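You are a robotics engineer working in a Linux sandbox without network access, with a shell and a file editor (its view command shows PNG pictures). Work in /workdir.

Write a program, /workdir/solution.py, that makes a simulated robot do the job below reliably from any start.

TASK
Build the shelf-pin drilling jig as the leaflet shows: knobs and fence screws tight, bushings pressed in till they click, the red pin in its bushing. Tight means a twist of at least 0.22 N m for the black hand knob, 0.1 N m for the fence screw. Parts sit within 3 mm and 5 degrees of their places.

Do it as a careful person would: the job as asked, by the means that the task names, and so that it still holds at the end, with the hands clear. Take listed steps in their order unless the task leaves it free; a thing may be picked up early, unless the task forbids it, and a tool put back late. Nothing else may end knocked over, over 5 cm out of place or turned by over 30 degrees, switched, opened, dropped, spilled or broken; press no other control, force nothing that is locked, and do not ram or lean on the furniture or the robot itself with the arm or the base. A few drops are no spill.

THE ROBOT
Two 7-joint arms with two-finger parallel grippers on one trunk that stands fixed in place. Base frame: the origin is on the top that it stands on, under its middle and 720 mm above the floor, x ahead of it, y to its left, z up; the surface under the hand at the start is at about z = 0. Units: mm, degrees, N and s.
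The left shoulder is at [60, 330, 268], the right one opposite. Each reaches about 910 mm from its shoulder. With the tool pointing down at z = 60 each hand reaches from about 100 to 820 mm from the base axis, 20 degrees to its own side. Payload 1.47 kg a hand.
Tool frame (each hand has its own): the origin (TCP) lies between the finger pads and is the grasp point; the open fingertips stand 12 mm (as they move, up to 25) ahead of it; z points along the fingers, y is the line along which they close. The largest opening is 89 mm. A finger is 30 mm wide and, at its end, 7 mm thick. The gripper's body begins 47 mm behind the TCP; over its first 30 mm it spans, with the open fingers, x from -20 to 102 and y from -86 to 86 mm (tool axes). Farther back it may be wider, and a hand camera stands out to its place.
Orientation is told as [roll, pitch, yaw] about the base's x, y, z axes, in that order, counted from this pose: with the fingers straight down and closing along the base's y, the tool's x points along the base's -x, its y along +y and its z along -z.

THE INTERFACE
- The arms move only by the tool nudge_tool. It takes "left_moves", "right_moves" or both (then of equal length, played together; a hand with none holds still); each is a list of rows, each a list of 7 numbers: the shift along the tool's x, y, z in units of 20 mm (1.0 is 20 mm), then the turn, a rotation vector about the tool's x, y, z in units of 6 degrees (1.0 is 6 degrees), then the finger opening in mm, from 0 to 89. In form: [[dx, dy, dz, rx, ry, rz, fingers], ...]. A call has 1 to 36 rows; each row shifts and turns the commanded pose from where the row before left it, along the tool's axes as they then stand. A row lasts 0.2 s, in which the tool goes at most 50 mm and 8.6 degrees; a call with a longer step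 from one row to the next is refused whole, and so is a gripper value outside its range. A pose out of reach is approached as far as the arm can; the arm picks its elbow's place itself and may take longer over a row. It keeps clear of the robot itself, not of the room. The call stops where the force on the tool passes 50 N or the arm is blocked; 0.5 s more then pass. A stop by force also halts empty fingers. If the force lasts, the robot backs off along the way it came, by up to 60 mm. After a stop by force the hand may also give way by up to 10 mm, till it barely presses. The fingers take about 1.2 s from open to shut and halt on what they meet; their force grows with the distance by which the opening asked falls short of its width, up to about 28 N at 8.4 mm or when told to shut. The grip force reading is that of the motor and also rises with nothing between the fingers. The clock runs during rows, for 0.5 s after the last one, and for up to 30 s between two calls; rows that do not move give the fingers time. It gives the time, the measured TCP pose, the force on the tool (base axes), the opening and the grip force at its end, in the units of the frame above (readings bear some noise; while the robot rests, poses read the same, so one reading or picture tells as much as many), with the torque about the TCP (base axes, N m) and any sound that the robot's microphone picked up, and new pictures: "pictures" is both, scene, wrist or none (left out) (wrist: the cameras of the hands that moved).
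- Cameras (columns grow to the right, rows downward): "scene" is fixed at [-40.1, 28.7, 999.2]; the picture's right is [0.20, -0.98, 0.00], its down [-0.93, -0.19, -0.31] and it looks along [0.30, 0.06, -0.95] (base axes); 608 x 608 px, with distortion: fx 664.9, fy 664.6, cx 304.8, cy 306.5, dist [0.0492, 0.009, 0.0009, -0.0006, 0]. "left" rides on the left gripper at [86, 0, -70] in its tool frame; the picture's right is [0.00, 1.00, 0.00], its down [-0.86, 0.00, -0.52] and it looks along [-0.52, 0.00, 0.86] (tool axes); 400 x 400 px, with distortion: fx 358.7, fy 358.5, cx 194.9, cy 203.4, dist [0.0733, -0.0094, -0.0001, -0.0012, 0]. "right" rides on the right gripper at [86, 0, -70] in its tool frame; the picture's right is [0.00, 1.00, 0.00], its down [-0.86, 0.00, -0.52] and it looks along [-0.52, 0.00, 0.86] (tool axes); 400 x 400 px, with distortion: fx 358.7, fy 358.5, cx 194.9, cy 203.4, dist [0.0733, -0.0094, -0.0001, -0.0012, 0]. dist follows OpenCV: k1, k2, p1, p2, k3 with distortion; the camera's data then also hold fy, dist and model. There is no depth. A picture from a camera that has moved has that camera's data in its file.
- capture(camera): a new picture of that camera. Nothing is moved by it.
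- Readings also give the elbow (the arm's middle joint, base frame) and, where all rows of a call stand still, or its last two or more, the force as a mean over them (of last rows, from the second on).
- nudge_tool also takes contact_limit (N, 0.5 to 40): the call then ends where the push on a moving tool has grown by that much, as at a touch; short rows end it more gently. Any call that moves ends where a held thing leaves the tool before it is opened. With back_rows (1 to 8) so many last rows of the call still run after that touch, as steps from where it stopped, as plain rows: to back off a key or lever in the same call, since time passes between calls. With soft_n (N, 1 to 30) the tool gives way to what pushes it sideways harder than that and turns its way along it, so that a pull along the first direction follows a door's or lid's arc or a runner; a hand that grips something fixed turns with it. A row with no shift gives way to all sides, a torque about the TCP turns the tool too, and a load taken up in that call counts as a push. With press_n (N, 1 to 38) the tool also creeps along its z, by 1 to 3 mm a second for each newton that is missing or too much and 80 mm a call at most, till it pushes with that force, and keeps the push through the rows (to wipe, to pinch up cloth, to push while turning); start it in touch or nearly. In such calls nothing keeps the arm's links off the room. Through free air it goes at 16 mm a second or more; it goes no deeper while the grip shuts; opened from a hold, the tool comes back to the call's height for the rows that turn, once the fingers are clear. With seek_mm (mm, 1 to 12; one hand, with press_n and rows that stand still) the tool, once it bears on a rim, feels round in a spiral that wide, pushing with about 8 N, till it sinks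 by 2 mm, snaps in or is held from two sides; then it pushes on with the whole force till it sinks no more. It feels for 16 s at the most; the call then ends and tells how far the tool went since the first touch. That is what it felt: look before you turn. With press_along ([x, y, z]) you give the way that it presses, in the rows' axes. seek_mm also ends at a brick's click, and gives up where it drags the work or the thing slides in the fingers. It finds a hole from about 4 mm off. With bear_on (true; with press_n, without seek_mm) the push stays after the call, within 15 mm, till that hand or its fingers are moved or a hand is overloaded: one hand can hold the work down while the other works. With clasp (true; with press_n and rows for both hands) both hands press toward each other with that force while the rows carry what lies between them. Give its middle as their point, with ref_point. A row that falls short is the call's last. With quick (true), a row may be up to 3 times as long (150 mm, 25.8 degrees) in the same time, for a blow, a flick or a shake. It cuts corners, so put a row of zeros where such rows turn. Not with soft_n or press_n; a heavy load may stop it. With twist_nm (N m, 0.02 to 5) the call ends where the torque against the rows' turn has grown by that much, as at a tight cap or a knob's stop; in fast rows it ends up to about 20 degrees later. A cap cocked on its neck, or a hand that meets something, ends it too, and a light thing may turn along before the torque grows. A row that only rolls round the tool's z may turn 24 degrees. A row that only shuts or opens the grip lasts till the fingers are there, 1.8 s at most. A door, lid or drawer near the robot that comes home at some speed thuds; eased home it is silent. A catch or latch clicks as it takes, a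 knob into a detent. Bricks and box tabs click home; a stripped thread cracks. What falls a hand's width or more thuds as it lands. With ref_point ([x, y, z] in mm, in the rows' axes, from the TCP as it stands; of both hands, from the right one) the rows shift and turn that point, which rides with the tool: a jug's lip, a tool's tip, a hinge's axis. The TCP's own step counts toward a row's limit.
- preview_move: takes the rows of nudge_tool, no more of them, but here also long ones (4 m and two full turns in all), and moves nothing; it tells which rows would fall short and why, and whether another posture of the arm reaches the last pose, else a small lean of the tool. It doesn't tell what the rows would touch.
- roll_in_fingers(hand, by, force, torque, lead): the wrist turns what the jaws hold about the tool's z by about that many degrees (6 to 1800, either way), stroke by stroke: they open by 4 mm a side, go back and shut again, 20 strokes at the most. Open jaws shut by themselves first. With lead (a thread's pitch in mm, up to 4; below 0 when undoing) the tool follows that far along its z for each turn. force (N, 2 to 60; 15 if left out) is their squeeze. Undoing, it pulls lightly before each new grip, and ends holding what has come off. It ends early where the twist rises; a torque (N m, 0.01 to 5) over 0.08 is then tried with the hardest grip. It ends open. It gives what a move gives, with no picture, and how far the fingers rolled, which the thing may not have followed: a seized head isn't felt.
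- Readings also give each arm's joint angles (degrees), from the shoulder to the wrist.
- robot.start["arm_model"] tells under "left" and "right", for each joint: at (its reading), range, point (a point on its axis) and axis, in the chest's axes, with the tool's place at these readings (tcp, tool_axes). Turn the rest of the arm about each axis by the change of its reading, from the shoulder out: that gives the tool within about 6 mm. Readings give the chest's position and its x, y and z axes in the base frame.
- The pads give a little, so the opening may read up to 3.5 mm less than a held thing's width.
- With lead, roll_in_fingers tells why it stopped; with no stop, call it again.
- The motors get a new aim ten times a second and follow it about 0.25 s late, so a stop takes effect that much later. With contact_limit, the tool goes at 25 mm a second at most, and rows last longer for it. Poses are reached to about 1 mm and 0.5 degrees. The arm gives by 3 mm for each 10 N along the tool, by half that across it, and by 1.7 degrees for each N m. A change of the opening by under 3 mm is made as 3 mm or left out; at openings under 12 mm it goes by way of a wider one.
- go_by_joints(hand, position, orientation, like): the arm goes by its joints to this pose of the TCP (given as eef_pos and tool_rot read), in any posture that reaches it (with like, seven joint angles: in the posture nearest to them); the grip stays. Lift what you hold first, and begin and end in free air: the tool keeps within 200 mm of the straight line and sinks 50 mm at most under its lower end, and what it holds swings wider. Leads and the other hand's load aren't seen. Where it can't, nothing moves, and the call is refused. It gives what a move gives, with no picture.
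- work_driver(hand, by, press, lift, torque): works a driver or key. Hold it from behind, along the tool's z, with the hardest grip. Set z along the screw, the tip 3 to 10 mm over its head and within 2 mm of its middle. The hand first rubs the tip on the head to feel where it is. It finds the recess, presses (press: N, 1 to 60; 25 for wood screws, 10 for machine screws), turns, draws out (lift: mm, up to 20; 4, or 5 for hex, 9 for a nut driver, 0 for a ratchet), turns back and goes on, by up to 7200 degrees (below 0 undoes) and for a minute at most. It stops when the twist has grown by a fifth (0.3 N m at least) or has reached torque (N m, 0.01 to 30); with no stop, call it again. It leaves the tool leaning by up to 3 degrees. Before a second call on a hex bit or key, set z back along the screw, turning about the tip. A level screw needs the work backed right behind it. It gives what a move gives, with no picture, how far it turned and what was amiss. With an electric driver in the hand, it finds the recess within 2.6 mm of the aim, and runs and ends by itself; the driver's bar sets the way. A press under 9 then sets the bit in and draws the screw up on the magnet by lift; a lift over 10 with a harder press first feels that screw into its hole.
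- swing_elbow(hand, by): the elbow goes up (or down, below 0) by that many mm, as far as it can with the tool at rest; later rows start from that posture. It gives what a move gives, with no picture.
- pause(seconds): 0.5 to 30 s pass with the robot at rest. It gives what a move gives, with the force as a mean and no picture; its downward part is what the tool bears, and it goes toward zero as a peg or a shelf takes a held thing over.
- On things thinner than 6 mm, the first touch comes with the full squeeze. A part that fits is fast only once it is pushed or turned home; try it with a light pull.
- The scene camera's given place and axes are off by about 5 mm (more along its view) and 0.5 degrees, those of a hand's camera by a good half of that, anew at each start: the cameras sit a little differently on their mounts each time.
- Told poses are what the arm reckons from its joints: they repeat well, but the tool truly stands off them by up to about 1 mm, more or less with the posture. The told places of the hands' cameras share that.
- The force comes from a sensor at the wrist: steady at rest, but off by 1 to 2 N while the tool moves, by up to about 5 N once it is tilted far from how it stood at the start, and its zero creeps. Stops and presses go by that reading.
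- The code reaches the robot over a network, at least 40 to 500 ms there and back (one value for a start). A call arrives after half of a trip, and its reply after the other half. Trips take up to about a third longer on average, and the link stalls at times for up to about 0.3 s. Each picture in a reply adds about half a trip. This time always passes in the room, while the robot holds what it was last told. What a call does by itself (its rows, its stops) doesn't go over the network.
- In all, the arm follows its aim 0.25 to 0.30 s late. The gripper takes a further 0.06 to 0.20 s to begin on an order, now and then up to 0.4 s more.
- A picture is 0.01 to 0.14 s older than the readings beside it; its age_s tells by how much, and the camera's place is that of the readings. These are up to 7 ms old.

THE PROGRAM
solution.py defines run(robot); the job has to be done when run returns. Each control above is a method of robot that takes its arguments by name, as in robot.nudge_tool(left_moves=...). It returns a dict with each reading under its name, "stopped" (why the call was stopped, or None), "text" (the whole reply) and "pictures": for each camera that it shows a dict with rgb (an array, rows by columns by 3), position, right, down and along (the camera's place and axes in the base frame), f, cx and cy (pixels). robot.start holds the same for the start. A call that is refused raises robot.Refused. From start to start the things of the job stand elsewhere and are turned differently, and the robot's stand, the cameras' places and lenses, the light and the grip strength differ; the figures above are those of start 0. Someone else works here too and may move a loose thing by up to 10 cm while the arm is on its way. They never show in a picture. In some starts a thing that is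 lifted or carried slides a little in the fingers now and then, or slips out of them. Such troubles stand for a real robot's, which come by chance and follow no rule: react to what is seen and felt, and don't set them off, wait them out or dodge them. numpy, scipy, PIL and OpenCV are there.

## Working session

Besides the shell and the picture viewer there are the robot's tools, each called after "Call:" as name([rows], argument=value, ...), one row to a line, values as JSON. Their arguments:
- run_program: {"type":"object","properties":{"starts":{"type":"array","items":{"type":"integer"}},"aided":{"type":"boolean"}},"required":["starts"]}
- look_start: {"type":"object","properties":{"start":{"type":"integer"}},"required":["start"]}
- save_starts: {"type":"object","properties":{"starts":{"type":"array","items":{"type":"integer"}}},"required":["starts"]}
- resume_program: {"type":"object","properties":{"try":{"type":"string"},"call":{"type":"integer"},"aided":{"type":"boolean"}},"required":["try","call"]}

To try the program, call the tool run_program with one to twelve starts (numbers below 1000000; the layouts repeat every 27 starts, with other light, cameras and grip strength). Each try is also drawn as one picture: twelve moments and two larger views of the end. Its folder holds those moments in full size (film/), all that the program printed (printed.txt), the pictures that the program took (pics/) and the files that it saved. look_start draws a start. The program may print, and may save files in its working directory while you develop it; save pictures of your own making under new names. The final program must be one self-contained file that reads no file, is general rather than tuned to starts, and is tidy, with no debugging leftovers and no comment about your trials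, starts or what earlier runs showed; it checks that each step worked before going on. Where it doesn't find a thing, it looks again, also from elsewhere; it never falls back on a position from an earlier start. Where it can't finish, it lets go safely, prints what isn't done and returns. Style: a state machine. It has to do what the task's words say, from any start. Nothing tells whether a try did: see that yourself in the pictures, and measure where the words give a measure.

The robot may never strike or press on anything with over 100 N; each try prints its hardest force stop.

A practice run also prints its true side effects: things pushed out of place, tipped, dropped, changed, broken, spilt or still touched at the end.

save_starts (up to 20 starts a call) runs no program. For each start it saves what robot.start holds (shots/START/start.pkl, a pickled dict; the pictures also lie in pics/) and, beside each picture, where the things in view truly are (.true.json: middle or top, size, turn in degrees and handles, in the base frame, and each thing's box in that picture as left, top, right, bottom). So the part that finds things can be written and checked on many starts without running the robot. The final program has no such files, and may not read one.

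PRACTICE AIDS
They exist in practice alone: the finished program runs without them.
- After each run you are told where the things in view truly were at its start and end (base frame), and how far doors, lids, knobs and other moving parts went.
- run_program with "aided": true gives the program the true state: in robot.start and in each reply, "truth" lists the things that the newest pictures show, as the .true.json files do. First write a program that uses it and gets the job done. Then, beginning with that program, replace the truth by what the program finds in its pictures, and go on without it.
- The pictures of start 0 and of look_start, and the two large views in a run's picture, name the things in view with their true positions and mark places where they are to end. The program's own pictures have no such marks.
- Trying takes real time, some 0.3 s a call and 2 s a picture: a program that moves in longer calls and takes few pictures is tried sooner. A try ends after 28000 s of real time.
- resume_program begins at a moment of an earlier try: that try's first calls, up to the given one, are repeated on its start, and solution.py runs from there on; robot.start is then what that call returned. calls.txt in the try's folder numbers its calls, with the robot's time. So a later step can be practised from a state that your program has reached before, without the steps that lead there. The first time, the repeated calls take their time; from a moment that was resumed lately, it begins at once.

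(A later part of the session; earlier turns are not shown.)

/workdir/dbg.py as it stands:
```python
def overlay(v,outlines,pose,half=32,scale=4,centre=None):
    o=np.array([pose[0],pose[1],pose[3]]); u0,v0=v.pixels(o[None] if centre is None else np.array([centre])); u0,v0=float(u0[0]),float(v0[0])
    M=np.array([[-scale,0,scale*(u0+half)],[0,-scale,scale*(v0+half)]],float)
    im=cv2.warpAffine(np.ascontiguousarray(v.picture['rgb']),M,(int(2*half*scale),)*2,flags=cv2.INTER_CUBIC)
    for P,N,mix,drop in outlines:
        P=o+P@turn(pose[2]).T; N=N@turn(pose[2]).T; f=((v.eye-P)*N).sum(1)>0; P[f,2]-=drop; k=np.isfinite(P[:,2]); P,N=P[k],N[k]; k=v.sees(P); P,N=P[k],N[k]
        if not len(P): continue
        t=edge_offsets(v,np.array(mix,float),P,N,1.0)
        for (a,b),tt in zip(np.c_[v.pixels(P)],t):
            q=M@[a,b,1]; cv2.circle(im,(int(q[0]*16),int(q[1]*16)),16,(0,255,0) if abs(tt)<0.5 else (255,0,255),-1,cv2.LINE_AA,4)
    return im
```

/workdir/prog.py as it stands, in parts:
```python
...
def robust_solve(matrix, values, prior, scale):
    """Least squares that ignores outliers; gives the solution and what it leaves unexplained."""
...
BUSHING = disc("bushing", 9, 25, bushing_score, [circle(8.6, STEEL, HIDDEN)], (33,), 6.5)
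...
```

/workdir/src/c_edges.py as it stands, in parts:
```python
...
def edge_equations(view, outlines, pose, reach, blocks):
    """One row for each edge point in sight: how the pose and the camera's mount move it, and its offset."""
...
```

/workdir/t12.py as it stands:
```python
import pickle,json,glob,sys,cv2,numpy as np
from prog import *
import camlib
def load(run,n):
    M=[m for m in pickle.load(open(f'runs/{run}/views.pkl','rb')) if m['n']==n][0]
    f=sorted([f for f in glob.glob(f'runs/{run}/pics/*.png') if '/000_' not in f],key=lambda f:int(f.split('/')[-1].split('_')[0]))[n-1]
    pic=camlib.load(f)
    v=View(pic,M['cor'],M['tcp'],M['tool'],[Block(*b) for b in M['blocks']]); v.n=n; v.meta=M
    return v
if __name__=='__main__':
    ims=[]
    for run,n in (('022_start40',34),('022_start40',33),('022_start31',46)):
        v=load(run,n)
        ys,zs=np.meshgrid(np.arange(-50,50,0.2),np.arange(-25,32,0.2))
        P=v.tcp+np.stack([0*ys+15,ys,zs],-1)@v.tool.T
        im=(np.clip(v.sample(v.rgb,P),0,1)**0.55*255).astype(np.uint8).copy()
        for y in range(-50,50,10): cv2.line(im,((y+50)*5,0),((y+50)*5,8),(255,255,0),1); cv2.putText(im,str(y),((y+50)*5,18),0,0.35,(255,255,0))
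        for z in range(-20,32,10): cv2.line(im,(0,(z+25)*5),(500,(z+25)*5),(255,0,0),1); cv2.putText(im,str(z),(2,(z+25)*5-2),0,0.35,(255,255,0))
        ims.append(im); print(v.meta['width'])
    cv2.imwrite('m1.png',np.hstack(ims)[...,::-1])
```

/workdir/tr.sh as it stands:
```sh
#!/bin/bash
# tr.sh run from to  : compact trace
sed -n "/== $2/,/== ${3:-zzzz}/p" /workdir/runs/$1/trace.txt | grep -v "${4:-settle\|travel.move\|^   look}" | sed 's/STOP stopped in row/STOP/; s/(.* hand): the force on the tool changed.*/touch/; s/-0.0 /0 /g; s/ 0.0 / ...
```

```bash
cd /workdir && cat > t16.py <<'E'
from t12 import *
from dbg import overlay
ims=[]
for ns,c in (((119,120),(253.5,265.5)),):
    V=[load('028_start40',n) for n in ns]
    g=BUSHING.search(V,c,15,33); print(g)
    pose=np.array(g[0][0],float)
    for span in (5,2.5,1.5,1):
        rows=np.vstack([edge_equations(v,BUSHING.outlines,pose,span,()) for v in V]); print(np.round(rows[:,-1],1))
        ims+= [overlay(v,BUSHING.outlines,pose,40,3) for v in V]
        found=rows[np.isfinite(rows[:,-1])]
        s,_=robust_solve(found[:,:4],found[:,-1],np.array([.05,.05,1e9,1e9]),span/3); pose[:2]+=s[:2]; print(pose)
cv2.imwrite('m1.png',np.vstack([np.hstack(ims[0::2]),np.hstack(ims[1::2])])[...,::-1])
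E
sed -i 's/^def overlay/from prog import *\nimport cv2\ndef overlay/' dbg.py; head -5 dbg.py; python t16.py
```

```text
from prog import *
import cv2
def overlay(v,outlines,pose,half=32,scale=4,centre=None):
    o=np.array([pose[0],pose[1],pose[3]]); u0,v0=v.pixels(o[None] if centre is None else np.array([centre])); u0,v0=float(u0[0]),float(v0[0])
    M=np.array([[-scale,0,scale*(u0+half)],[0,-scale,scale*(v0+half)]],float)
[((np.float64(253.5), np.float64(266.5), 0, np.float64(33.0)), np.float32(0.89312804))]
[ 0.5 -5.  -4.9 -4.7 -4.5 -4.5 -4.4 -4.4 -4.3  0.8  1.   1.   0.9  0.7
  0.7  0.8  0.7  0.6  0.1 -4.9 -4.7 -4.5 -4.3 -4.  -3.8 -3.8 -3.8  1.1
  1.1  1.  -4.2 -4.4  0.6  0.5  0.4  0.3]
[256.93655835 269.25675129   0.          33.        ]
[-2.6  nan  nan -0.9 -0.3 -0.  -0.2 -0.2  2.6  2.5  2.3  1.5  0.7 -0.1
 -1.1 -1.9 -2.4 -2.5  nan  nan  nan -0.7 -0.   0.5  0.3  0.2 -1.6 -2.2
  2.4  1.4  0.5 -0.6 -1.4 -2.3 -2.6  nan]
[256.36171236 269.6107803    0.          33.        ]
[-1.5  nan  nan -1.4 -0.9 -0.3 -0.2 -0.2  nan  nan  1.6  1.4  1.3  0.6
 -0.3 -1.2 -1.5  nan  nan  nan  nan -1.3 -0.5  0.1  0.4  0.3 -1.1 -1.4
  nan  1.5  1.1  0.2 -0.6 -1.4  nan  nan]
[256.72536529 269.53919883   0.          33.        ]
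[ nan  nan  nan -1.  -0.4 -0.  -0.1 -0.1  nan  nan  1.   1.   0.9  0.2
 -0.7 -1.   nan  nan  nan  nan  nan -1.  -0.2  0.4  0.5  0.4 -1.   nan
  1.1  1.   0.8 -0.2 -0.9  nan  nan  nan]
[257.4015474  268.88566696   0.          33.        ]
```

View /workdir/m1.png

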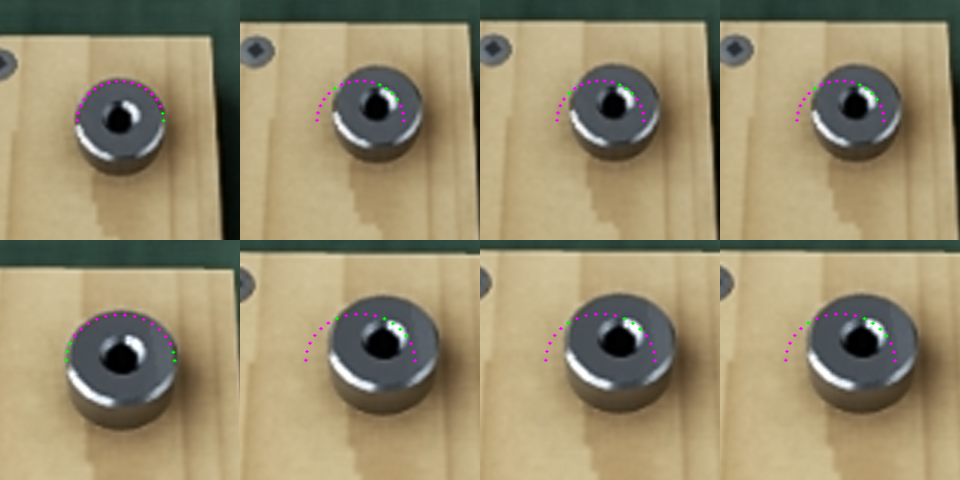

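```bash
cd /workdir && ./tr.sh 028_start40 "fit washer 2" "start knob 1" "move.follow\|^   look\|fit parts\|^      T [^f]" | cut -c1-125 | head -120
```

```text
== fit washer 2 call 204 t 374.3
   find washer [45, 46] [248.3 -183.5 0 20.0] 0.88*0.90
#211 386 r glide.follow [223.9 -184.0 42.9] [0.1 0 -109.6] F[-0.1 -0.4 -0.3] w 0  
#212 388 r glide.follow [234.5 -186.9 43.9] [0.1 0 -110.1] F[-0.2 0 -0.1] w 0 STOP 8 touch
#213 389 r glide.follow [232.2 -186.4 48.7] [0.1 0.1 -110.1] F[-0.3 -0.2 -0.3] w 0  
#214 390 r glide.follow [232.1 -187.1 93.3] [0.1 0.1 -110.0] F[-0.1 -0.4 -0.3] w 0  
      T fender washer [253.0, -186.0, 19.0] -91.0 0
   find washer [47, 48] [253.7 -184.9 0 20.0] 0.86*0.89
#221 401 r glide.follow [230.2 -191.2 43.8] [-0.3 0.1 -96.4] F[-0.2 -0.3 -0.2] w 0  
#222 403 r glide.follow [241.6 -192.5 44.3] [-0.2 0.2 -96.4] F[-0.3 -0.6 1.7] w 0 STOP 8 touch
#223 404 r glide.follow [239.5 -192.5 48.6] [-0.2 0.1 -96.3] F[-0.4 -0.2 -0.1] w 0  
#224 406 r glide.follow [239.5 -192.3 93.4] [-0.2 0.2 -96.4] F[0.1 -0.3 -0.2] w 0  
      T fender washer [259.0, -185.0, 19.0] -91.0 0
   find washer [49, 50] [259.0 -184.6 0 20.0] 0.92*0.89
#231 416 r glide.follow [234.9 -189.4 44.4] [-0.1 0.3 -98.6] F[0.1 -0.1 0.2] Tz0.02 w 0  
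#232 419 r glide.follow [244.1 -190.4 44.2] [-0.1 0.3 -98.6] F[0 0 -0.1] w 0 STOP 7 touch
#233 420 r glide.follow [241.6 -190.2 48.6] [-0.1 0.3 -98.6] F[-0.1 -0.2 -0.3] w 0  
#234 421 r glide.follow [241.9 -190.6 93.4] [0 0.4 -98.6] F[-0.2 -0.3 -0.5] w 0  
      T fender washer [261.0, -185.0, 19.0] -91.0 0
   find washer [51, 52] [260.9 -184.8 0 20.0] 0.89*0.89
#241 432 r glide.follow [237.2 -189.5 43.6] [0.1 -0.2 -98.6] F[-0.1 -0.4 -0.1] Tz0.02 w 0  
#242 434 r glide.follow [245.5 -191.1 44.1] [0.1 -0.2 -98.6] F[0.2 -0.7 0.4] w 0 STOP 6 touch
#243 435 r glide.follow [242.9 -190.7 49.2] [0.1 -0.2 -98.6] F[0.1 -0.3 -0.2] w 0  
#244 437 r glide.follow [243.8 -191.8 93.3] [0.3 0.2 -98.8] F[0.5 -0.7 -0.2] w 0  
      T fender washer [262.0, -185.0, 19.0] -91.0 0
   find washer [53, 54] [262.7 -184.7 0 20.0] 0.91*0.91
#251 448 r glide.follow [238.2 -188.9 43.8] [0.1 0.2 -100.5] F[-0.1 -0.3 0.0] w 0  
#252 450 r glide.follow [248.6 -190.9 44.1] [0.2 0.2 -100.5] F[-0.1 0 -0.1] w 0 STOP 8 touch
#253 451 r glide.follow [246.5 -190.5 48.8] [0.2 0.2 -100.5] F[-0.1 -0.4 -0.1] w 0  
#254 452 r glide.follow [246.9 -189.9 93.1] [0.2 0.3 -100.5] F[-0.4 0 -0.1] w 0  
      T fender washer [267.0, -186.0, 19.0] -91.0 0
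   find washer [55, 56] [267.0 -184.7 0 20.0] 1.00*0.95
#261 463 r glide.follow [242.8 -187.6 43.7] [0 -0.1 -102.4] F[0 -0.2 0.1] w 0  
#262 465 r glide.follow [253.2 -190.4 44.3] [0 0 -102.4] F[-0.3 -0.3 -0.1] w 0 STOP 7 touch
#263 466 r glide.follow [250.4 -189.9 48.6] [0 0 -102.4] F[-0.2 -0.4 -0.1] w 0  
#264 468 r glide.follow [250.4 -190.8 93.4] [0.1 0 -102.4] F[0.2 -0.3 0.2] w 0  
      T fender washer [269.0, -186.0, 19.0] -91.0 0
   find washer [57, 58] [268.9 -185.0 0 20.0] 0.99*0.96
#271 476 r push.settle [244.7 -187.8 59.0] [0 0 -103.4] F[0.1 -0.2 -0.2] w 0  
#272 476 r push.settle [244.1 -188.8 57.9] [0 0 -103.9] F[-0.4 -0.2 0.1] w 0  
#273 477 r push.settle [244.7 -188.0 58.8] [0 0 -103.4] F[-0.2 -0.1 0.1] w 0  
#274 481 r glide.follow [244.6 -187.8 44.2] [0 -0.1 -103.4] F[-0.1 -0.3 0.0] w 0  
#275 483 r glide.follow [252.7 -190.1 44.3] [0 0 -103.4] F[0.1 -0.4 -0.2] w 0 STOP 7 touch
#276 484 r glide.follow [251.4 -190.0 48.9] [0 0 -103.4] F[-0.1 -0.1 -0.1] w 0  
#277 486 r glide.follow [250.5 -190.5 93.2] [0.1 0 -103.3] F[-0.2 -0.3 -0.3] w 0  
      T fender washer [270.0, -186.0, 19.0] -91.0 0
   find washer [59, 60] [270.4 -185.0 0 20.0] 1.00*0.97
#284 494 r push.settle [250.1 -196.6 58.5] [0.3 -0.2 -62.3] F[-0.3 -0.4 0.1] w 0  
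#285 498 r glide.follow [250.4 -196.2 44.1] [0.3 -0.2 -62.4] F[-0.2 -0.5 -0.3] w 0  
#286 500 r glide.follow [258.1 -192.2 44.1] [0.3 -0.2 -62.4] F[0.1 -0.3 -0.1] w 0 STOP 7 touch
#287 501 r glide.follow [256.5 -193.3 49.3] [0.4 -0.2 -62.4] F[-0.2 0 -0.1] w 0  
#288 502 r glide.follow [256.6 -193.5 93.4] [0.4 -0.2 -62.4] F[-0.3 -0.4 -0.3] w 0  
      T fender washer [274.0, -183.0, 19.0] -91.0 0
   find washer [61, 62] [274.9 -182.5 0 20.0] 0.95*0.97
#295 513 r push.settle [279.2 -160.1 59.1] [0.1 0 -1.6] F[-0.1 -0.5 0.1] w 0  
#296 514 r push.settle [279.9 -161.1 58.0] [0.1 0.1 -1.1] F[0 -0.4 -0.3] Tz0.02 w 0  
#297 515 r push.settle [279.2 -160.3 58.9] [-0.3 -0.4 -1.6] F[-0.2 -0.4 -0.1] w 0  
#298 519 r glide.follow [279.0 -160.0 42.2] [-0.3 -0.3 -1.6] F[-0.6 -0.4 0.7] w 0  
#299 526 r glide.follow [277.3 -231.8 42.3] [-0.2 -0.3 -1.6] F[-0.3 -0.4 0.0] w 0  
#300 528 r glide.follow [277.3 -240.3 42.6] [-0.2 -0.3 -1.6] F[-0.2 -0.6 0.0] w 0  
#301 529 r glide.follow [277.1 -238.7 48.6] [-0.3 -0.3 -1.6] F[-0.3 -0.5 -0.4] w 0  
#302 531 r glide.follow [276.8 -238.0 93.6] [-0.2 -0.4 -1.6] F[-0.2 -0.4 -0.2] w 0  
      T fender washer [273.0, -259.0, 19.0] -87.0 0
   find washer [63, 64] [273.7 -257.6 0 20.0] 1.00*0.94
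#309 543 r glide.follow [294.1 -271.8 43.2] [-0.1 0.2 -103.6] F[-0.2 0 0.1] w 0  
#310 546 r glide.follow [277.0 -267.1 44.5] [-0.2 0.2 -103.6] F[-0.5 -0.6 0.6] w 0 STOP 11 touch
#311 548 r glide.follow [279.4 -267.7 48.6] [-0.1 0.2 -103.5] F[-0.2 -0.4 -0.5] w 0  
#312 549 r glide.follow [278.4 -267.9 92.7] [0 0.3 -103.6] F[0.1 -0.4 -0.4] w 0  
      T fender washer [267.0, -256.0, 19.0] -87.0 0
   find washer [65, 66] [266.9 -255.4 0 20.0] 0.93*0.90
#319 560 r glide.follow [287.7 -268.9 44.6] [0.2 0.2 -101.8] F[-0.1 -0.1 -0.1] Tz0.02 w 0  
#320 562 r glide.follow [273.2 -265.6 44.2] [0.1 0.2 -101.8] F[-0.1 -0.3 0.4] w 0 STOP 10 touch
#321 563 r glide.follow [274.9 -265.9 48.6] [0.2 0.3 -101.8] F[0 -0.4 -0.4] Tz0.02 w 0  
#322 565 r glide.follow [275.0 -266.0 92.9] [0.3 0.3 -101.8] F[-0.3 -0.1 -0.6] w 0  
      T fender washer [261.0, -255.0, 19.0] -87.0 0
   find washer [67, 68] [261.7 -253.6 0 20.0] 0.83*0.91
#329 576 r glide.follow [283.0 -265.9 43.3] [0 0.1 -99.2] F[0 -0.4 -0.1] w 0  
#330 578 r glide.follow [267.8 -263.7 44.3] [-0.1 0.1 -99.2] F[-0.4 -0.2 1.3] w 0 STOP 10 touch
#331 580 r glide.follow [270.3 -263.8 49.1] [0 0.1 -99.2] F[0.1 0 -0.6] w 0  
#332 581 r glide.follow [270.3 -263.3 93.8] [0.1 0.1 -99.2] F[0 0.2 -0.3] w 0  
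!! fit washer 2 Trouble("the washer does not get to the tray's corner")
#333 582 r free_hands.grip [270.3 -263.3 93.5] [0 0.1 -99.2] F[0.1 0.2 -0.2] w 10.0  
#334 584 r glide.follow [270.2 -263.8 159.4] [0 0.1 -99.2] F[0.1 -0.3 -0.3] w 10.0  
      T fender washer [260.0, -254.0, 19.0] -87.0 0
   find fence [71, 72] [437.9 30.5 3.2 20.0] 1.00*0.70 [224.7 111.5 -0.5 20.0] 0.71*0.52 [495.0 -17.8 0.1 20.0] 0.60*0.59 [22
   find knob [69, 70, 71, 72] [444.0 357.8 0 22.5] 1.00*0.70 [453.3 254.0 0 22.5] 0.99*0.69
   find bushing [69, 70, 71, 72] [253.6 365.3 0 33.0] 0.97*0.98 [253.6 315.4 0 33.0] 0.94*0.99 [305.3 315.0 0 33.0] 0.94*0.99
   find pin [73, 74] [305.7 -243.3 0 49.0] 0.94*0.95
   find washer [73, 74] [259.9 -253.2 0 20.0] 0.97*0.96
   find screw [73, 74] [306.4 -143.3 0 38.0] 0.90*0.86 [305.8 -193.9 0 38.0] 0.91*0.83 [256.2 -161.0 0 38.0] 0.59*0.62 [255.2
   find driver [73, 74] [401.0 -198.1 -2.3 226.0] 0.95*1.00
== fit washer 2 call 348 t 606.0
   find washer [75, 76] [260.2 -253.1 0 20.0] 0.93*0.95
#355 624 r push.settle [281.5 -244.7 58.6] [0.1 0.1 -66.5] F[-0.1 -0.1 0.0] w 0  
#356 628 r glide.follow [281.6 -244.8 43.9] [0.1 0.1 -66.5] F[0 0 0.2] w 0  
#357 631 r glide.follow [265.8 -250.7 44.4] [0.1 0 -66.5] F[0.4 -0.2 0.1] w 0  
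#358 632 r glide.follow [268.1 -250.4 49.8] [0.1 0 -66.5] F[-0.2 0.1 0.0] w 0  
#359 633 r glide.follow [267.8 -250.7 94.0] [0.2 0 -66.4] F[0.1 -0.1 0.1] w 0  
      T fender washer [257.0, -255.0, 19.0] -87.0 0
   find washer [77, 78] [257.6 -253.9 0 20.0] 0.87*0.94
#366 644 r glide.follow [279.1 -245.8 43.2] [-0.1 0.1 -66.5] F[0.3 0.2 0.1] w 0  
#367 646 r glide.follow [265.7 -250.6 44.2] [0 0.1 -66.5] F[0.4 -0.5 3.3] w 0  
#368 648 r glide.follow [267.0 -249.7 49.7] [-0.1 0.1 -66.5] F[0.4 -0.2 0.3] w 0  
#369 649 r glide.follow [267.3 -249.9 93.7] [0 0.1 -66.5] F[0 0 -0.3] w 0  
      T fender washer [253.0, -256.0, 19.0] -87.0 0
   find washer [79, 80] [253.6 -255.4 0 20.0] 0.89*0.94
#376 658 r push.settle [275.4 -248.9 58.5] [-0.1 0 -63.2] F[0.2 -0.2 0.2] w 0  
#377 658 r push.settle [275.6 -249.1 58.6] [-0.1 0 -63.2] F[0.2 -0.1 0.1] w 0  
#378 662 r glide.follow [275.9 -249.8 44.1] [0.1 0 -63.4] F[-0.2 0.3 0.1] w 0  
#379 665 r glide.follow [263.6 -256.5 44.2] [0 0 -63.4] F[0.1 -0.4 0.4] w 0 STOP 10 touch
#380 666 r glide.follow [264.8 -255.2 48.6] [0.1 0 -63.4] F[0.1 -0.2 -0.1] w 0  
#381 667 r glide.follow [265.0 -255.3 93.4] [0.2 0 -63.5] F[0.3 0 0.6] w 0  
      T fender washer [249.0, -258.0, 19.0] -86.0 0
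   find washer [81, 82] [249.9 -257.3 0 20.0] 0.86*0.94
#388 679 r glide.follow [270.4 -247.9 43.5] [-0.1 0.1 -64.3] F[0.2 0 -0.1] w 0  
#389 682 r glide.follow [256.9 -254.8 44.3] [-0.1 0.1 -64.3] F[-0.2 0.1 0.5] w 0 STOP 9 touch
#390 683 r glide.follow [259.2 -254.1 48.6] [-0.1 0.1 -64.3] F[0.3 0.1 -0.1] w 0  
#391 684 r glide.follow [258.7 -253.8 93.2] [0 0.1 -64.3] F[0 0.1 -0.2] w 0  
      T fender washer [245.0, -261.0, 19.0] -86.0 0
   find washer [83, 84] [245.6 -259.8 0 20.0] 0.90*0.96
```

```bash
cd /workdir && ./tr.sh 028_start31 "start knob 2" "press in bushing 1" "^   look\|^      T [^b]" | cut -c1-125 | head -120; grep "cal " runs/028_start*/trace.txt
```

```text
== start knob 2 call 206 t 377.9
#207 385 l move.follow [404.1 205.2 158.9] [-0.1 0.1 -89.9] F[0.2 0.2 -0.2] w 43.2  
#209 387 l move.follow [405.4 204.4 97.0] [-0.1 0.1 -90.0] F[0.4 -0.1 -0.2] w 43.2  
   find knob [52, 53] [406.5 202.8 0 22.5] 1.00*0.96
#211 388 l move.follow [405.8 203.0 55.8] [-0.1 0.1 -90.0] F[0.3 0.1 0.1] w 43.2  
#212 391 l glide.follow [405.3 202.7 33.1] [-0.1 0.1 -89.9] F[0.2 0 0.0] w 43.2  
#213 393 l take.grip [405.2 202.7 33.2] [-0.1 0.1 -90.0] F[-0.2 0.1 0.5] Tz-0.02 w 34.7  
#214 395 l glide.follow [405.5 202.7 58.6] [0 0.1 -90.0] F[0.4 -0.1 -0.2] w 34.7  
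#215 398 l move.follow [195.7 136.1 159.6] [0 -0.2 -89.5] F[0.4 0.3 -0.2] w 34.7  
      T black hand knob [196.0, 136.0, 138.0] -103.0 1
   fit sight_jig [54] [220.26 11.55 0.15 18.00] d [1.43 0.04 -0.09] 0.93
   fit knob/carry_to [54] [196.58 135.95 0.50 148.90] d [0.19 -0.48 0.00] 1.00
#217 399 l move.follow [196.8 137.0 113.5] [0 -0.2 -89.5] F[0.2 0.2 -0.3] w 34.7  
#218 400 l insert.settle [197.4 135.7 113.6] [0 -0.2 -89.5] F[0.3 0.1 -0.1] w 34.7  
#219 401 l insert.settle [197.3 136.8 113.5] [-0.2 0.3 -90.1] F[0.2 -0.1 -0.1] w 34.7  
#220 402 l insert.settle [197.2 136.7 113.3] [0 -0.2 -89.5] F[0.3 0.1 -0.3] w 34.7  
#221 406 l glide.follow [197.1 136.4 100.5] [0 -0.2 -89.5] F[0.4 -0.2 0.1] w 34.7  
#222 407 l glide.follow [197.7 136.2 98.2] [-0.2 -0.1 -89.5] F[1.3 0 0.4] w 34.7 STOP 2 touch
#223 408 l glide.follow [197.8 136.2 98.1] [-0.3 -0.1 -89.5] F[-0.3 2.1 5.8] Tz-0.02 w 34.7  
#224 412 l start_knob.roll [197.5 136.4 97.6] [0.1 0.1 30.2] F[0.3 1.2 3.3] Tz0.03 w 34.7  
#225 413 l let_go.grip [197.3 136.6 96.3] [0.1 0.1 30.2] F[0.1 0 -0.2] w 43.2  
#226 414 l glide.follow [197.4 136.5 116.6] [0 0 30.3] F[0.1 0 -0.2] Tz-0.02 w 43.2  
#227 416 l glide.follow [196.7 137.0 159.9] [-0.1 0.1 30.3] F[0 0.1 0.0] Tz-0.02 w 43.2  
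== tighten knob 1 call 227 t 415.7
#228 424 l move.follow [298.6 540.0 320.6] [0.1 0 -89.9] F[0.2 -0.2 -0.1] w 43.2  
#229 428 r move.follow [196.9 -68.3 159.6] [-0.1 -0.1 -90.1] F[0.2 -0.2 -0.6] w 53.7  
      T black hand knob [198.0, 136.0, 76.0] 16.0 0
   fit sight_jig [55] [219.89 11.24 -0.22 18.00] d [-0.37 -0.30 -0.37] 0.98
#231 434 r move.follow [197.3 -68.3 90.8] [-0.1 0.1 89.8] F[0.1 -0.1 -0.3] w 53.7  
#232 435 r move.follow [197.4 -68.3 87.7] [-0.2 0.1 89.9] F[0.1 -0.2 -0.5] w 53.7  
#233 436 r tighten_knob.settle [197.4 -68.3 87.8] [-0.2 0.1 89.9] F[0.1 -0.2 -0.5] w 53.7  
#234 438 r glide.follow [197.2 -67.6 66.6] [-0.1 0.1 89.9] F[0.1 -0.2 -0.4] w 53.7  
#235 440 r tighten_knob.grip [197.3 -68.0 66.7] [0 -0.2 89.8] F[-0.3 -0.2 -0.4] Tz0.05 w 36.0  
#236 445 l move.follow [198.1 136.8 159.5] [0 0.1 -81.5] F[0.1 0 0.0] w 43.2  
   fit tighten_knob [56] [219.94 11.73 0.14 18.00] d [0.05 0.49 0.37] 0.98
#238 446 l move.follow [197.6 136.4 120.1] [0.1 0.2 -81.5] F[0 0 -0.1] w 43.2  
#239 447 l tighten_knob.settle [196.5 136.2 120.0] [0.1 0.1 -81.4] F[0.3 0 -0.2] w 43.2  
#240 448 l tighten_knob.settle [196.5 136.1 120.0] [0.1 0.1 -81.5] F[0.2 0 -0.4] w 43.2  
#241 449 l tighten_knob.settle [197.2 137.5 120.1] [0.1 0.1 -81.5] F[0.3 0 0.1] w 43.2  
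#242 452 l glide.follow [197.4 137.2 95.3] [0.1 -0.3 -81.4] F[0.1 -0.2 0.2] w 43.2  
#243 453 l screw_down.grip [197.3 137.3 95.3] [0.1 -0.3 -81.4] F[-0.1 -0.4 0.2] w 34.3  
#244 454 l glide.follow [197.3 137.3 95.3] [0.1 -0.3 -81.4] F[-0.6 0.6 3.2] w 34.3  
#245 458 l screw_down.roll [196.7 137.3 94.5] [-0.1 0.2 21.3] F[1.4 -0.9 0.2] w 34.0  
#246 459 l screw_down.grip [196.7 137.4 94.4] [-0.1 0.2 21.3] F[0.4 -0.3 0.4] w 44.9  
#247 460 l glide.follow [196.7 137.2 95.4] [-0.1 0.2 21.3] F[0 -0.1 0.0] w 44.9  
#248 463 l screw_down.roll [197.6 137.0 95.7] [0 -0.2 -81.2] F[0.2 0.1 0.1] w 44.9  
#249 464 l screw_down.grip [197.5 136.9 95.8] [-0.1 -0.3 -81.3] F[-0.4 -0.4 0.2] Tz0.02 w 34.3  
#250 465 l glide.follow [197.5 136.8 95.8] [-0.1 -0.2 -81.3] F[-2.0 1.6 6.4] w 34.3  
#251 466 l screw_down.roll [197.4 137.1 95.7] [-0.1 -0.3 -120.0] F[-2.5 1.7 6.1] w 34.3  
#252 468 l screw_down.grip [197.4 137.0 95.7] [-0.1 -0.3 -120.0] F[0.2 -0.1 0.1] w 44.9  
#253 469 l glide.follow [197.6 136.9 94.6] [-0.1 -0.3 -120.0] F[0.2 0.2 -0.2] w 44.9  
#254 470 l screw_down.roll [197.4 136.7 94.3] [0 -0.2 -16.9] F[0.3 0.2 0.1] w 44.9  
#255 472 l screw_down.grip [197.4 136.7 94.3] [0 -0.1 -17.0] F[0.5 0 0.1] w 34.3  
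#256 473 l glide.follow [197.4 136.7 94.3] [0 -0.1 -17.0] F[-0.1 0.4 0.9] Tz-0.02 w 34.3  
#257 477 l screw_down.roll [197.7 136.8 93.6] [0.1 0 85.8] F[0 -1.7 0.3] Tz-0.04 w 34.0  
#258 479 l screw_down.grip [197.7 136.8 94.6] [-0.1 0.4 85.8] F[0.1 0 0.1] w 44.9  
#259 480 l glide.follow [197.7 136.8 94.6] [-0.1 0.4 85.8] F[0.1 0 0.2] w 44.9  
#260 482 l screw_down.roll [197.2 137.1 94.7] [-0.1 -0.2 -68.3] F[0.3 0.3 0.2] w 44.9  
#261 484 l screw_down.grip [197.2 136.9 94.9] [-0.1 -0.2 -68.4] F[-0.1 -0.2 0.3] w 34.3  
#262 485 l glide.follow [197.3 136.9 94.9] [-0.1 -0.2 -68.4] F[0.3 -0.2 0.6] Tz-0.02 w 34.3  
#263 489 l screw_down.roll [197.7 137.0 93.7] [0.1 0.2 34.2] F[0.2 -1.0 0.0] w 34.3  
#264 490 l screw_down.grip [197.4 137.3 94.4] [0.1 0.2 34.2] F[0.3 0.1 0.1] w 44.9  
#265 491 l glide.follow [197.4 137.2 95.3] [0 0.2 34.2] F[0.2 0 0.1] w 44.9  
#266 494 l screw_down.roll [196.9 136.8 95.7] [-0.2 -0.2 -68.1] F[0.4 0.2 0.2] w 44.9  
#267 495 l screw_down.grip [197.0 136.7 95.8] [-0.3 -0.2 -68.4] F[0.3 -0.1 0.1] w 34.3  
#268 496 l glide.follow [197.0 136.7 95.8] [-0.3 -0.2 -68.4] F[-1.5 2.1 6.8] w 34.3  
#269 500 l screw_down.roll [197.5 136.7 94.7] [0.1 0.1 34.2] F[0.3 0 3.1] Tz0.02 w 34.3  
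#270 502 l screw_down.grip [197.4 136.8 93.7] [0.1 0.1 34.2] F[0.2 0 -0.2] w 44.9  
#271 502 l glide.follow [197.5 137.1 95.0] [0.1 0.1 34.2] F[0.4 0 0.1] w 44.9  
#272 505 l screw_down.roll [197.5 137.2 95.0] [-0.1 -0.3 -68.3] F[0.3 -0.1 0.1] w 44.9  
#273 507 l screw_down.grip [197.4 136.9 95.2] [-0.1 -0.3 -68.4] F[-0.2 -0.7 0.2] w 34.3  
#274 508 l glide.follow [197.4 136.9 95.2] [-0.1 -0.3 -68.4] F[-0.6 0.7 3.1] w 34.3  
#275 511 l screw_down.roll [197.4 137.0 94.4] [0.1 0.2 34.2] F[-0.7 -0.6 0.5] Tz-0.05 w 34.3  
#276 512 l screw_down.grip [197.4 137.1 94.3] [0 0.2 34.3] F[0 0.1 0.1] w 44.9  
#277 513 l glide.follow [197.3 137.2 95.3] [0 0.2 34.3] F[0 -0.1 0.2] w 45.2  
#278 516 l screw_down.roll [197.1 137.0 95.4] [-0.2 -0.1 -68.4] F[0.2 0.1 0.5] w 45.2  
#279 518 l screw_down.grip [197.0 136.7 95.6] [-0.3 -0.1 -68.3] F[-0.3 0 0.7] w 34.3  
#280 519 l glide.follow [197.0 136.7 95.6] [-0.3 -0.1 -68.4] F[-0.4 1.0 3.3] w 34.3  
#281 522 l screw_down.roll [196.9 137.3 94.5] [0 0.1 34.4] F[0.5 -0.8 0.2] Tz-0.03 w 34.3  
#282 523 l screw_down.grip [196.9 137.3 94.4] [0 0.1 34.4] F[0.3 0.1 0.2] Tz-0.02 w 44.9  
#283 524 l glide.follow [196.9 137.2 95.5] [0 0.1 34.4] F[0.3 0 0.0] w 44.9  
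#284 527 l screw_down.roll [197.9 137.2 94.9] [0.1 -0.1 -68.2] F[0.2 0.2 -0.1] w 44.9  
#285 528 l screw_down.grip [197.3 136.5 95.1] [0 -0.1 -68.3] F[-0.6 0.3 0.6] w 34.3  
#286 529 l glide.follow [197.3 136.5 95.1] [0.1 -0.1 -68.3] F[-0.4 -0.2 0.2] w 34.3  
#287 533 l screw_down.roll [197.2 137.5 94.2] [0.1 0.3 34.3] F[-0.1 -0.8 0.3] Tz-0.04 w 34.3  
#288 535 l screw_down.grip [197.1 137.6 94.1] [-0.3 0.4 34.3] F[0.1 0 -0.1] w 44.9  
#289 535 l glide.follow [197.3 137.4 95.2] [-0.4 0.4 34.3] F[0.2 0 0.2] w 44.9  
#290 538 l screw_down.roll [196.9 136.8 95.3] [0 -0.2 -68.3] F[-0.1 0.2 0.2] Tz-0.02 w 44.9  
#291 540 l screw_down.grip [196.8 136.9 95.4] [-0.1 -0.2 -68.4] F[-0.7 -0.3 0.6] Tz-0.02 w 34.3  
#292 541 l glide.follow [196.9 136.9 95.3] [-0.1 -0.2 -68.4] F[-1.0 0.6 3.2] Tz-0.03 w 34.3  
#293 543 l screw_down.roll [197.5 137.5 94.8] [0.1 -0.1 -152.5] F[1.3 -0.2 0.3] Tz-0.13 w 34.0 STOP 6 (left hand): the torque
#294 544 l screw_down.grip [197.5 137.6 94.7] [0.2 -0.1 -152.5] F[0.4 0.1 0.3] w 44.9  
#295 545 l glide.follow [197.5 137.5 94.7] [0.2 -0.1 -152.5] F[0.3 0.1 0.3] w 44.9  
#296 546 l screw_down.roll [197.6 137.6 96.2] [-0.1 -0.3 -100.7] F[0.5 -0.1 0.3] w 44.9  
#297 548 l screw_down.grip [197.3 137.9 96.0] [-0.1 -0.2 -100.8] F[-0.5 0.1 1.5] w 34.0  
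#298 548 l screw_down.roll [197.5 138.0 96.0] [-0.1 -0.2 -105.5] F[0.3 0.9 0.6] Tz0.07 w 34.0  
#299 550 l screw_down.roll [197.6 138.1 95.9] [0 -0.2 -110.6] F[1.4 -0.1 -0.1] Tz0.13 w 34.0  
#300 550 l screw_down.roll [197.2 137.9 95.9] [0 0 -115.5] F[1.2 2.7 0.6] Tz0.12 w 34.0  
#301 552 l screw_down.roll [197.7 137.9 95.9] [-0.1 0.1 -120.4] F[-0.1 1.3 0.8] Tz0.16 w 34.0  
#302 553 l screw_down.roll [197.6 137.9 95.9] [-0.1 -0.1 -125.4] F[2.1 1.7 0.2] Tz0.22 w 34.0  
#303 554 l screw_down.roll [197.6 138.0 95.8] [-0.1 0 -130.3] F[2.8 0.3 0.1] Tz0.29 w 34.0  
#304 555 l screw_down.roll [197.4 137.9 95.8] [-0.1 0.1 -135.2] F[2.2 2.7 1.4] Tz0.29 w 34.0  
#305 556 l screw_down.roll [197.4 138.0 95.8] [-0.1 -0.1 -140.4] F[4.1 0.5 0.0] Tz0.29 w 33.7  
#306 557 l screw_down.roll [197.7 137.8 95.7] [0.1 0 -145.2] F[3.8 1.6 -0.1] Tz0.36 w 33.7  
#307 558 l screw_down.grip [197.6 137.3 95.9] [0.1 0 -145.8] F[0 0.1 -0.1] w 44.9  
#308 559 l glide.follow [197.3 137.6 160.1] [0.2 0 -145.7] F[0.1 0.1 0.2] w 44.9  
#309 561 r tighten_knob.grip [197.3 -68.2 66.5] [0.1 -0.3 89.8] F[-0.1 -0.3 -0.4] w 53.7  
#310 562 r glide.follow [197.2 -68.2 160.5] [0 -0.3 89.8] F[0.1 -0.1 -0.3] w 53.7  
#311 569 r move.follow [298.4 -539.5 320.1] [0 -0.1 -90.2] F[0 -0.1 -0.5] w 53.7  
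#312 572 l move.follow [197.5 136.7 119.3] [0 -0.1 -90.3] F[0.4 0 0.3] w 0  
#313 572 l press.grip [197.4 136.6 119.2] [0 -0.1 -90.4] F[0.3 0.1 0.1] w 0  
#314 576 l glide.follow [198.1 136.6 104.5] [-0.1 0 -90.4] F[-0.1 0.4 0.8] w 0 STOP 17 touch
#315 577 l glide.follow [197.7 136.3 159.1] [0 -0.2 -90.4] F[0.3 0.2 0.1] w 0  
== tighten knob 2 call 315 t 577.3
#316 579 l move.follow [197.4 90.8 159.5] [-0.1 0.1 -90.4] F[0.2 0.2 0.1] w 53.7  
      T black hand knob [198.0, 137.0, 69.0] -145.0 0
   fit sight_jig [57] [219.75 12.42 0.13 18.00] d [-0.14 1.17 0.35] 0.87
#318 580 l move.follow [196.4 93.1 90.9] [-0.2 0.1 -89.9] F[0.1 0.3 -0.1] w 53.7  
#319 581 l move.follow [196.8 92.0 88.1] [-0.1 0.1 -89.9] F[0.1 0.3 0.2] w 53.7  
#320 584 l glide.follow [196.8 91.9 66.2] [-0.1 0.1 -89.9] F[0.1 0.2 0.2] w 53.7  
runs/028_start31/trace.txt:   cal [-2.1 1.9 -0.1] [0.2 0.4 -0.7] [-0.68 0.03 0.00] [-0.03 37.81 104.20]
runs/028_start31/trace.txt:   cal [0.5 -0.1 2.2] [0.0 0.1 -0.2] [-0.64 0.34 0.00] [0.20 38.32 103.36]
runs/028_start40/trace.txt:   cal [3.1 1.7 -2.9] [-0.1 -0.2 -0.2] [0.27 -0.79 0.00] [-0.05 37.84 104.07]
runs/028_start40/trace.txt:   cal [-0.1 -2.3 1.8] [0.3 -0.1 0.2] [-0.24 -0.88 0.00] [0.08 38.37 103.00]
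```

```bash
cd /workdir && ls runs/028_start31; grep "^#251\|^#250" runs/028_start31/trace.txt; sed -n 249,253p runs/028_start31/calls.txt | cut -c1-400; grep -c . runs/028_start31/calls.txt; grep "screw_down.roll" runs/028_start*/trace.txt | awk '{print $1,$2,$10}' | cut -d_ -f2- | sed 's/.trace.txt//' | tr '\n' ' ' | cut -c1-3500
```

```text
calls.txt
film
film.png
pics
printed.txt
solution.py
states.pkl
trace.txt
views.pkl
#250 465 l glide.follow [197.5 136.8 95.8] [-0.1 -0.2 -81.3] F[-2.0 1.6 6.4] Tz0.01 w 34.3  
#251 466 l screw_down.roll [197.4 137.1 95.7] [-0.1 -0.3 -120.0] F[-2.5 1.7 6.1] Tz0.01 w 34.3  
249 464.3 s nudge_tool
250 465.3 s nudge_tool
251 466.3 s nudge_tool
252 468.0 s nudge_tool
253 468.8 s nudge_tool
573
start31:#245 458 21.3] start31:#248 463 -81.2] start31:#251 466 -120.0] start31:#254 470 -16.9] start31:#257 477 85.8] start31:#260 482 -68.3] start31:#263 489 34.2] start31:#266 494 -68.1] start31:#269 500 34.2] start31:#272 505 -68.3] start31:#275 511 34.2] start31:#278 516 -68.4] start31:#281 522 34.4] start31:#284 527 -68.2] start31:#287 533 34.3] start31:#290 538 -68.3] start31:#293 543 -152.5] start31:#296 546 -100.7] start31:#298 548 -105.5] start31:#299 550 -110.6] start31:#300 550 -115.5] start31:#301 552 -120.4] start31:#302 553 -125.4] start31:#303 554 -130.3] start31:#304 555 -135.2] start31:#305 556 -140.4] start31:#306 557 -145.2] start31:#332 607 133.2] start31:#335 612 30.6] start31:#338 618 133.1] start31:#341 623 30.8] start31:#344 628 133.2] start31:#347 633 30.7] start31:#350 639 133.0] start31:#353 644 30.6] start31:#356 651 133.1] start31:#359 656 30.7] start31:#362 662 133.2] start31:#365 666 30.8] start31:#368 673 133.4] start31:#371 678 30.6] start31:#374 682 -86.2] start31:#377 686 17.2] start31:#379 688 12.1] start31:#380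 689 7.3] start31:#381 690 2.2] start31:#382 692 -2.5] start31:#383 692 -7.7] start31:#384 694 -12.4] start31:#385 694 -17.6] start31:#386 696 -22.7] start31:#387 697 -27.4] start31:#388 698 -32.5] start40:#587 1020 38.3] start40:#590 1026 -63.9] start40:#593 1033 38.6] start40:#596 1038 -63.8] start40:#599 1043 38.4] start40:#602 1049 -64.2] start40:#605 1055 38.6] start40:#608 1060 -63.9] start40:#611 1067 38.6] start40:#614 1072 -64.2] start40:#617 1079 38.5] start40:#620 1084 -64.1] start40:#623 1090 38.5] start40:#626 1095 -64.0] start40:#629 1100 173.7] start40:#632 1104 -83.0] start40:#634 1106 -88.1] start40:#635 1108 -93.2] start40:#636 1109 -97.7] start40:#637 1110 -102.9] start40:#638 1111 -107.7] start40:#639 1112 -112.8] start40:#640 1113 -117.9] start40:#641 1114 -122.6] start40:#642 1115 -127.5] start40:#643 1116 -132.5] start40:#666 1163 130.5] start40:#669 1168 28.2] start40:#672 1174 130.7] start40:#675 1179 28.3] start40:#678 1185 130.7] start40:#681 1190 28.2] start40:#684 1197 130.8] start40:#687 1202 28.2] start40:#690 1210 130.8] start40:#693 1215 28.2] start40:#696 1220 130.9] start40:#699 1226 28.1] start40:#702 1232 130.7] start40:#705 1237 28.0] start40:#708 1243 -88.0] start40:#711 1247 15.4] start40:#713 1250 10.3] start40:#714 1251 5.4] start40:#715 1252 0.4] start40:#716 1254 -4.6] start40:#717 1255 -9.5] start40:#718 1256 -14.4] start40:#719 1257 -19.8] start40:#720 1258 -24.2] start40:#721 1259 -29.4] start40:#722 1260 -34.5] 
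```

```bash
cd /workdir && ./tr.sh 028_start31 "fit spacer 1" "fit guide" "^   look\|^      T [^j]\|find [^s]" | cut -c1-125 | head -70
```

```text
== fit spacer 1 call 49 t 109.3
#50 120 r move.follow [300.1 -539.5 320.4] [0.1 0 -90.2] F[0.1 0 -0.1] w 88.7  
#51 124 l move.follow [307.9 283.4 159.9] [-0.1 -0.1 -160.2] F[0 0.2 -0.2] w 38.4  
#53 126 l move.follow [308.2 282.9 95.0] [-0.1 0 -160.2] F[0 0.1 0.1] w 38.4  
   find spacer [20, 21] [309.3 282.5 0 20.0] 0.90*1.00
#55 127 l move.follow [308.5 282.4 54.1] [-0.1 0 -160.2] F[-0.1 0.1 0.0] w 38.4  
#56 130 l glide.follow [308.7 282.7 31.9] [0 0 -160.2] F[-0.1 0.1 0.2] Tz0.02 w 38.4  
#57 132 l take.grip [308.8 282.6 32.0] [-0.1 0 -160.2] F[-0.1 0.3 0.4] Tz0.02 w 27.2  
#58 134 l glide.follow [308.8 282.6 56.8] [0 0 -160.2] F[-0.1 -0.2 -0.5] w 27.2  
#59 138 l move.follow [199.3 -115.3 161.0] [0 -0.1 -90.1] F[0 -0.1 -0.4] Tz0.02 w 27.2  
      T jig spacer [200.0, -116.0, 139.0] -18.0 0
   fit sight_jig [22] [219.58 11.30 0.45 18.00] d [-1.31 1.20 0.41] 0.98
   fit spacer/carry_to [22] [200.73 -115.36 69.90 149.00] d [0.66 -0.14 0.00] 0.86
#61 139 l move.follow [198.5 -113.5 111.8] [0 0 -90.1] F[0 0.2 -0.4] w 27.2  
#62 140 l insert.settle [197.3 -113.6 111.6] [0 0 -89.7] F[0.1 0.2 -0.5] Tz0.02 w 27.2  
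#63 144 l glide.follow [197.1 -113.8 100.7] [0 0 -89.6] F[0.5 -0.1 -0.3] w 27.2  
#64 148 l glide.follow [197.7 -113.6 50.0] [0 0 -89.6] F[-0.2 0.1 0.4] w 27.2 STOP 18 touch
#65 149 l let_go.grip [197.7 -113.5 49.9] [0 0 -89.6] F[0 0.3 0.1] w 37.1  
#66 151 l glide.follow [197.4 -113.2 69.6] [0 0 -89.6] F[0 0.3 -0.2] w 37.1  
#67 152 l glide.follow [197.3 -113.6 160.8] [0.1 -0.2 -89.6] F[0.2 0.1 0.3] w 37.1  
#68 153 l move.follow [197.5 -114.8 159.3] [0 0 -89.6] F[-0.1 0.2 0.1] w 37.1  
      T jig spacer [198.0, -115.0, 28.0] -18.0 0
   fit sight_jig [23] [219.04 11.36 0.27 18.00] d [-0.54 0.07 -0.18] 0.97
   fit spacer/shows [23] [198.37 -113.31 0.27 38.00] d [0.75 0.42 0.00] 0.60
== fit spacer 2 call 69 t 153.0
#70 157 l move.follow [307.0 207.8 159.3] [0.1 -0.1 -169.9] F[-0.1 -0.1 0.1] w 37.1  
#72 158 l move.follow [306.5 207.9 95.1] [0.1 -0.1 -169.9] F[0.1 -0.1 0.1] w 37.1  
   find spacer [24, 25] [308.3 206.8 0 20.0] 0.85*1.00
#74 160 l move.follow [308.2 206.7 53.7] [0.1 0 -160.1] F[0 -0.1 0.0] w 37.1  
#75 161 l take.settle [308.2 206.7 53.9] [0.1 0.1 -160.2] F[0 0 0.0] w 37.1  
#76 162 l take.settle [307.9 206.7 54.8] [-0.4 0.1 -160.2] F[-0.1 0.1 -0.2] w 37.1  
#77 165 l glide.follow [307.7 206.6 30.6] [-0.4 0 -160.2] F[0 0.1 0.3] w 37.1  
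#78 166 l take.grip [307.7 206.6 30.6] [-0.4 0 -160.2] F[0 0 0.3] w 0  
!! fit spacer 2 Trouble('the fingers missed the spacer')
#79 167 l free_hands.grip [307.7 206.6 30.6] [-0.4 0 -160.2] F[0 0.1 0.1] w 9.9  
#80 171 l glide.follow [306.4 207.7 159.3] [-0.3 0.1 -160.2] F[0.2 0 -0.2] w 9.9  
#81 174 l move.follow [223.6 378.5 318.5] [0.1 0.2 -89.9] F[-0.3 0 0.1] w 88.7  
      T jig spacer [347.0, 154.0, 10.0] -99.0 0
#83 176 l move.follow [324.2 379.5 319.5] [0.1 -0.3 -89.9] F[-0.3 0.1 0.0] w 88.7  
#85 179 l move.follow [324.5 168.8 319.6] [0.1 -0.1 -89.9] F[0.1 -0.1 0.0] w 88.7  
#87 181 l move.follow [255.4 168.8 319.7] [0.1 -0.1 -89.8] F[0 0.2 -0.1] w 88.7  
#89 184 l move.follow [299.8 539.9 319.9] [-0.1 0 -90.0] F[-0.1 0.4 0.1] w 88.7  
#90 187 r move.follow [307.4 -149.9 320.2] [0.1 0 -90.1] F[0.3 -0.2 0.0] w 88.7  
#92 189 r move.follow [207.7 -180.7 320.1] [0.1 0.1 -90.2] F[0.2 0 -0.1] w 88.7  
   find spacer [26, 27, 28, 29] [346.8 156.1 0 20.0] 0.74*0.91 [199.6 -116.9 0 20.0] 0.72*0.65
   find screw [30, 31] [257.2 -193.7 0 38.0] 0.86*0.85 [257.1 -243.8 0 38.0] 0.77*0.81 [204.1 -276.0 0 38.0] 0.50*0.44 [205.3
== fit spacer 2 call 93 t 189.3
#94 201 r move.follow [299.4 -540.1 319.9] [0.1 0.1 -90.2] F[-0.1 0.1 -0.1] w 88.7  
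#95 206 l move.follow [345.8 155.6 160.7] [-0.1 0.1 -89.9] F[0.2 -0.2 0.3] w 38.8  
#97 208 l move.follow [345.8 155.9 95.1] [-0.1 0.1 -90.0] F[0.1 0.5 0.0] w 38.8  
   find spacer [32, 33] [347.2 155.2 0 20.0] 0.78*1.00
#99 210 l move.follow [346.6 154.8 53.9] [-0.1 0.1 -89.9] F[0.2 0.2 0.2] w 38.8  
#100 213 l glide.follow [346.3 154.7 30.7] [-0.1 0.1 -89.9] F[0.4 0.2 0.3] w 38.8  
#101 214 l take.grip [346.3 154.7 30.8] [-0.1 0.1 -89.9] F[0.3 0.2 0.6] w 27.5  
#102 216 l glide.follow [346.7 154.5 55.8] [-0.1 0.1 -89.9] F[0 0 -0.4] w 27.5  
#103 219 l move.follow [196.1 137.5 159.5] [0 -0.3 -89.9] F[0.1 0.4 -0.2] w 27.5  
      T jig spacer [196.0, 137.0, 139.0] -99.0 0
   fit sight_jig [34] [220.70 11.13 0.31 18.00] d [1.66 -0.24 0.05] 1.00
   fit spacer/carry_to [34] [197.03 136.72 0.10 148.70] d [0.55 -1.02 0.00] 0.89
#105 220 l move.follow [196.5 136.7 111.2] [0 -0.2 -90.0] F[-0.2 -0.1 -0.2] w 27.5  
#106 221 l insert.settle [196.7 136.0 111.4] [0 -0.3 -90.0] F[0.1 0.3 -0.4] w 27.5  
#107 222 l insert.settle [196.8 135.8 111.4] [-0.2 0.2 -90.0] F[0.1 0 -0.5] w 27.5  
#108 225 l glide.follow [197.1 135.5 103.6] [-0.2 0.2 -89.9] F[0.5 0.3 0.0] w 27.5 STOP 11 touch
#109 226 l glide.follow [197.0 135.8 106.6] [-0.2 0.2 -90.0] F[0.2 0.2 0.0] w 27.5  
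#110 227 l move.follow [198.0 136.0 106.6] [0.3 0.4 -89.9] F[0.1 0.4 -0.5] w 27.5  
#111 228 l insert.settle [198.1 136.0 106.5] [-0.2 0 -89.7] F[0.1 0.2 -0.2] w 27.5  
#112 230 l glide.follow [197.8 136.3 98.2] [-0.1 0 -89.7] F[0.3 0.1 -0.2] w 27.5  
#113 235 l glide.follow [197.9 135.7 49.1] [-0.1 0 -89.7] F[0.1 -0.1 0.2] w 27.5 STOP 18 touch
#114 236 l let_go.grip [197.9 135.7 49.0] [-0.1 0 -89.7] F[0.1 0 -0.2] w 36.4  
#115 237 l glide.follow [197.7 135.8 68.8] [0 -0.1 -89.7] F[0.2 0.3 0.0] w 36.4  
```

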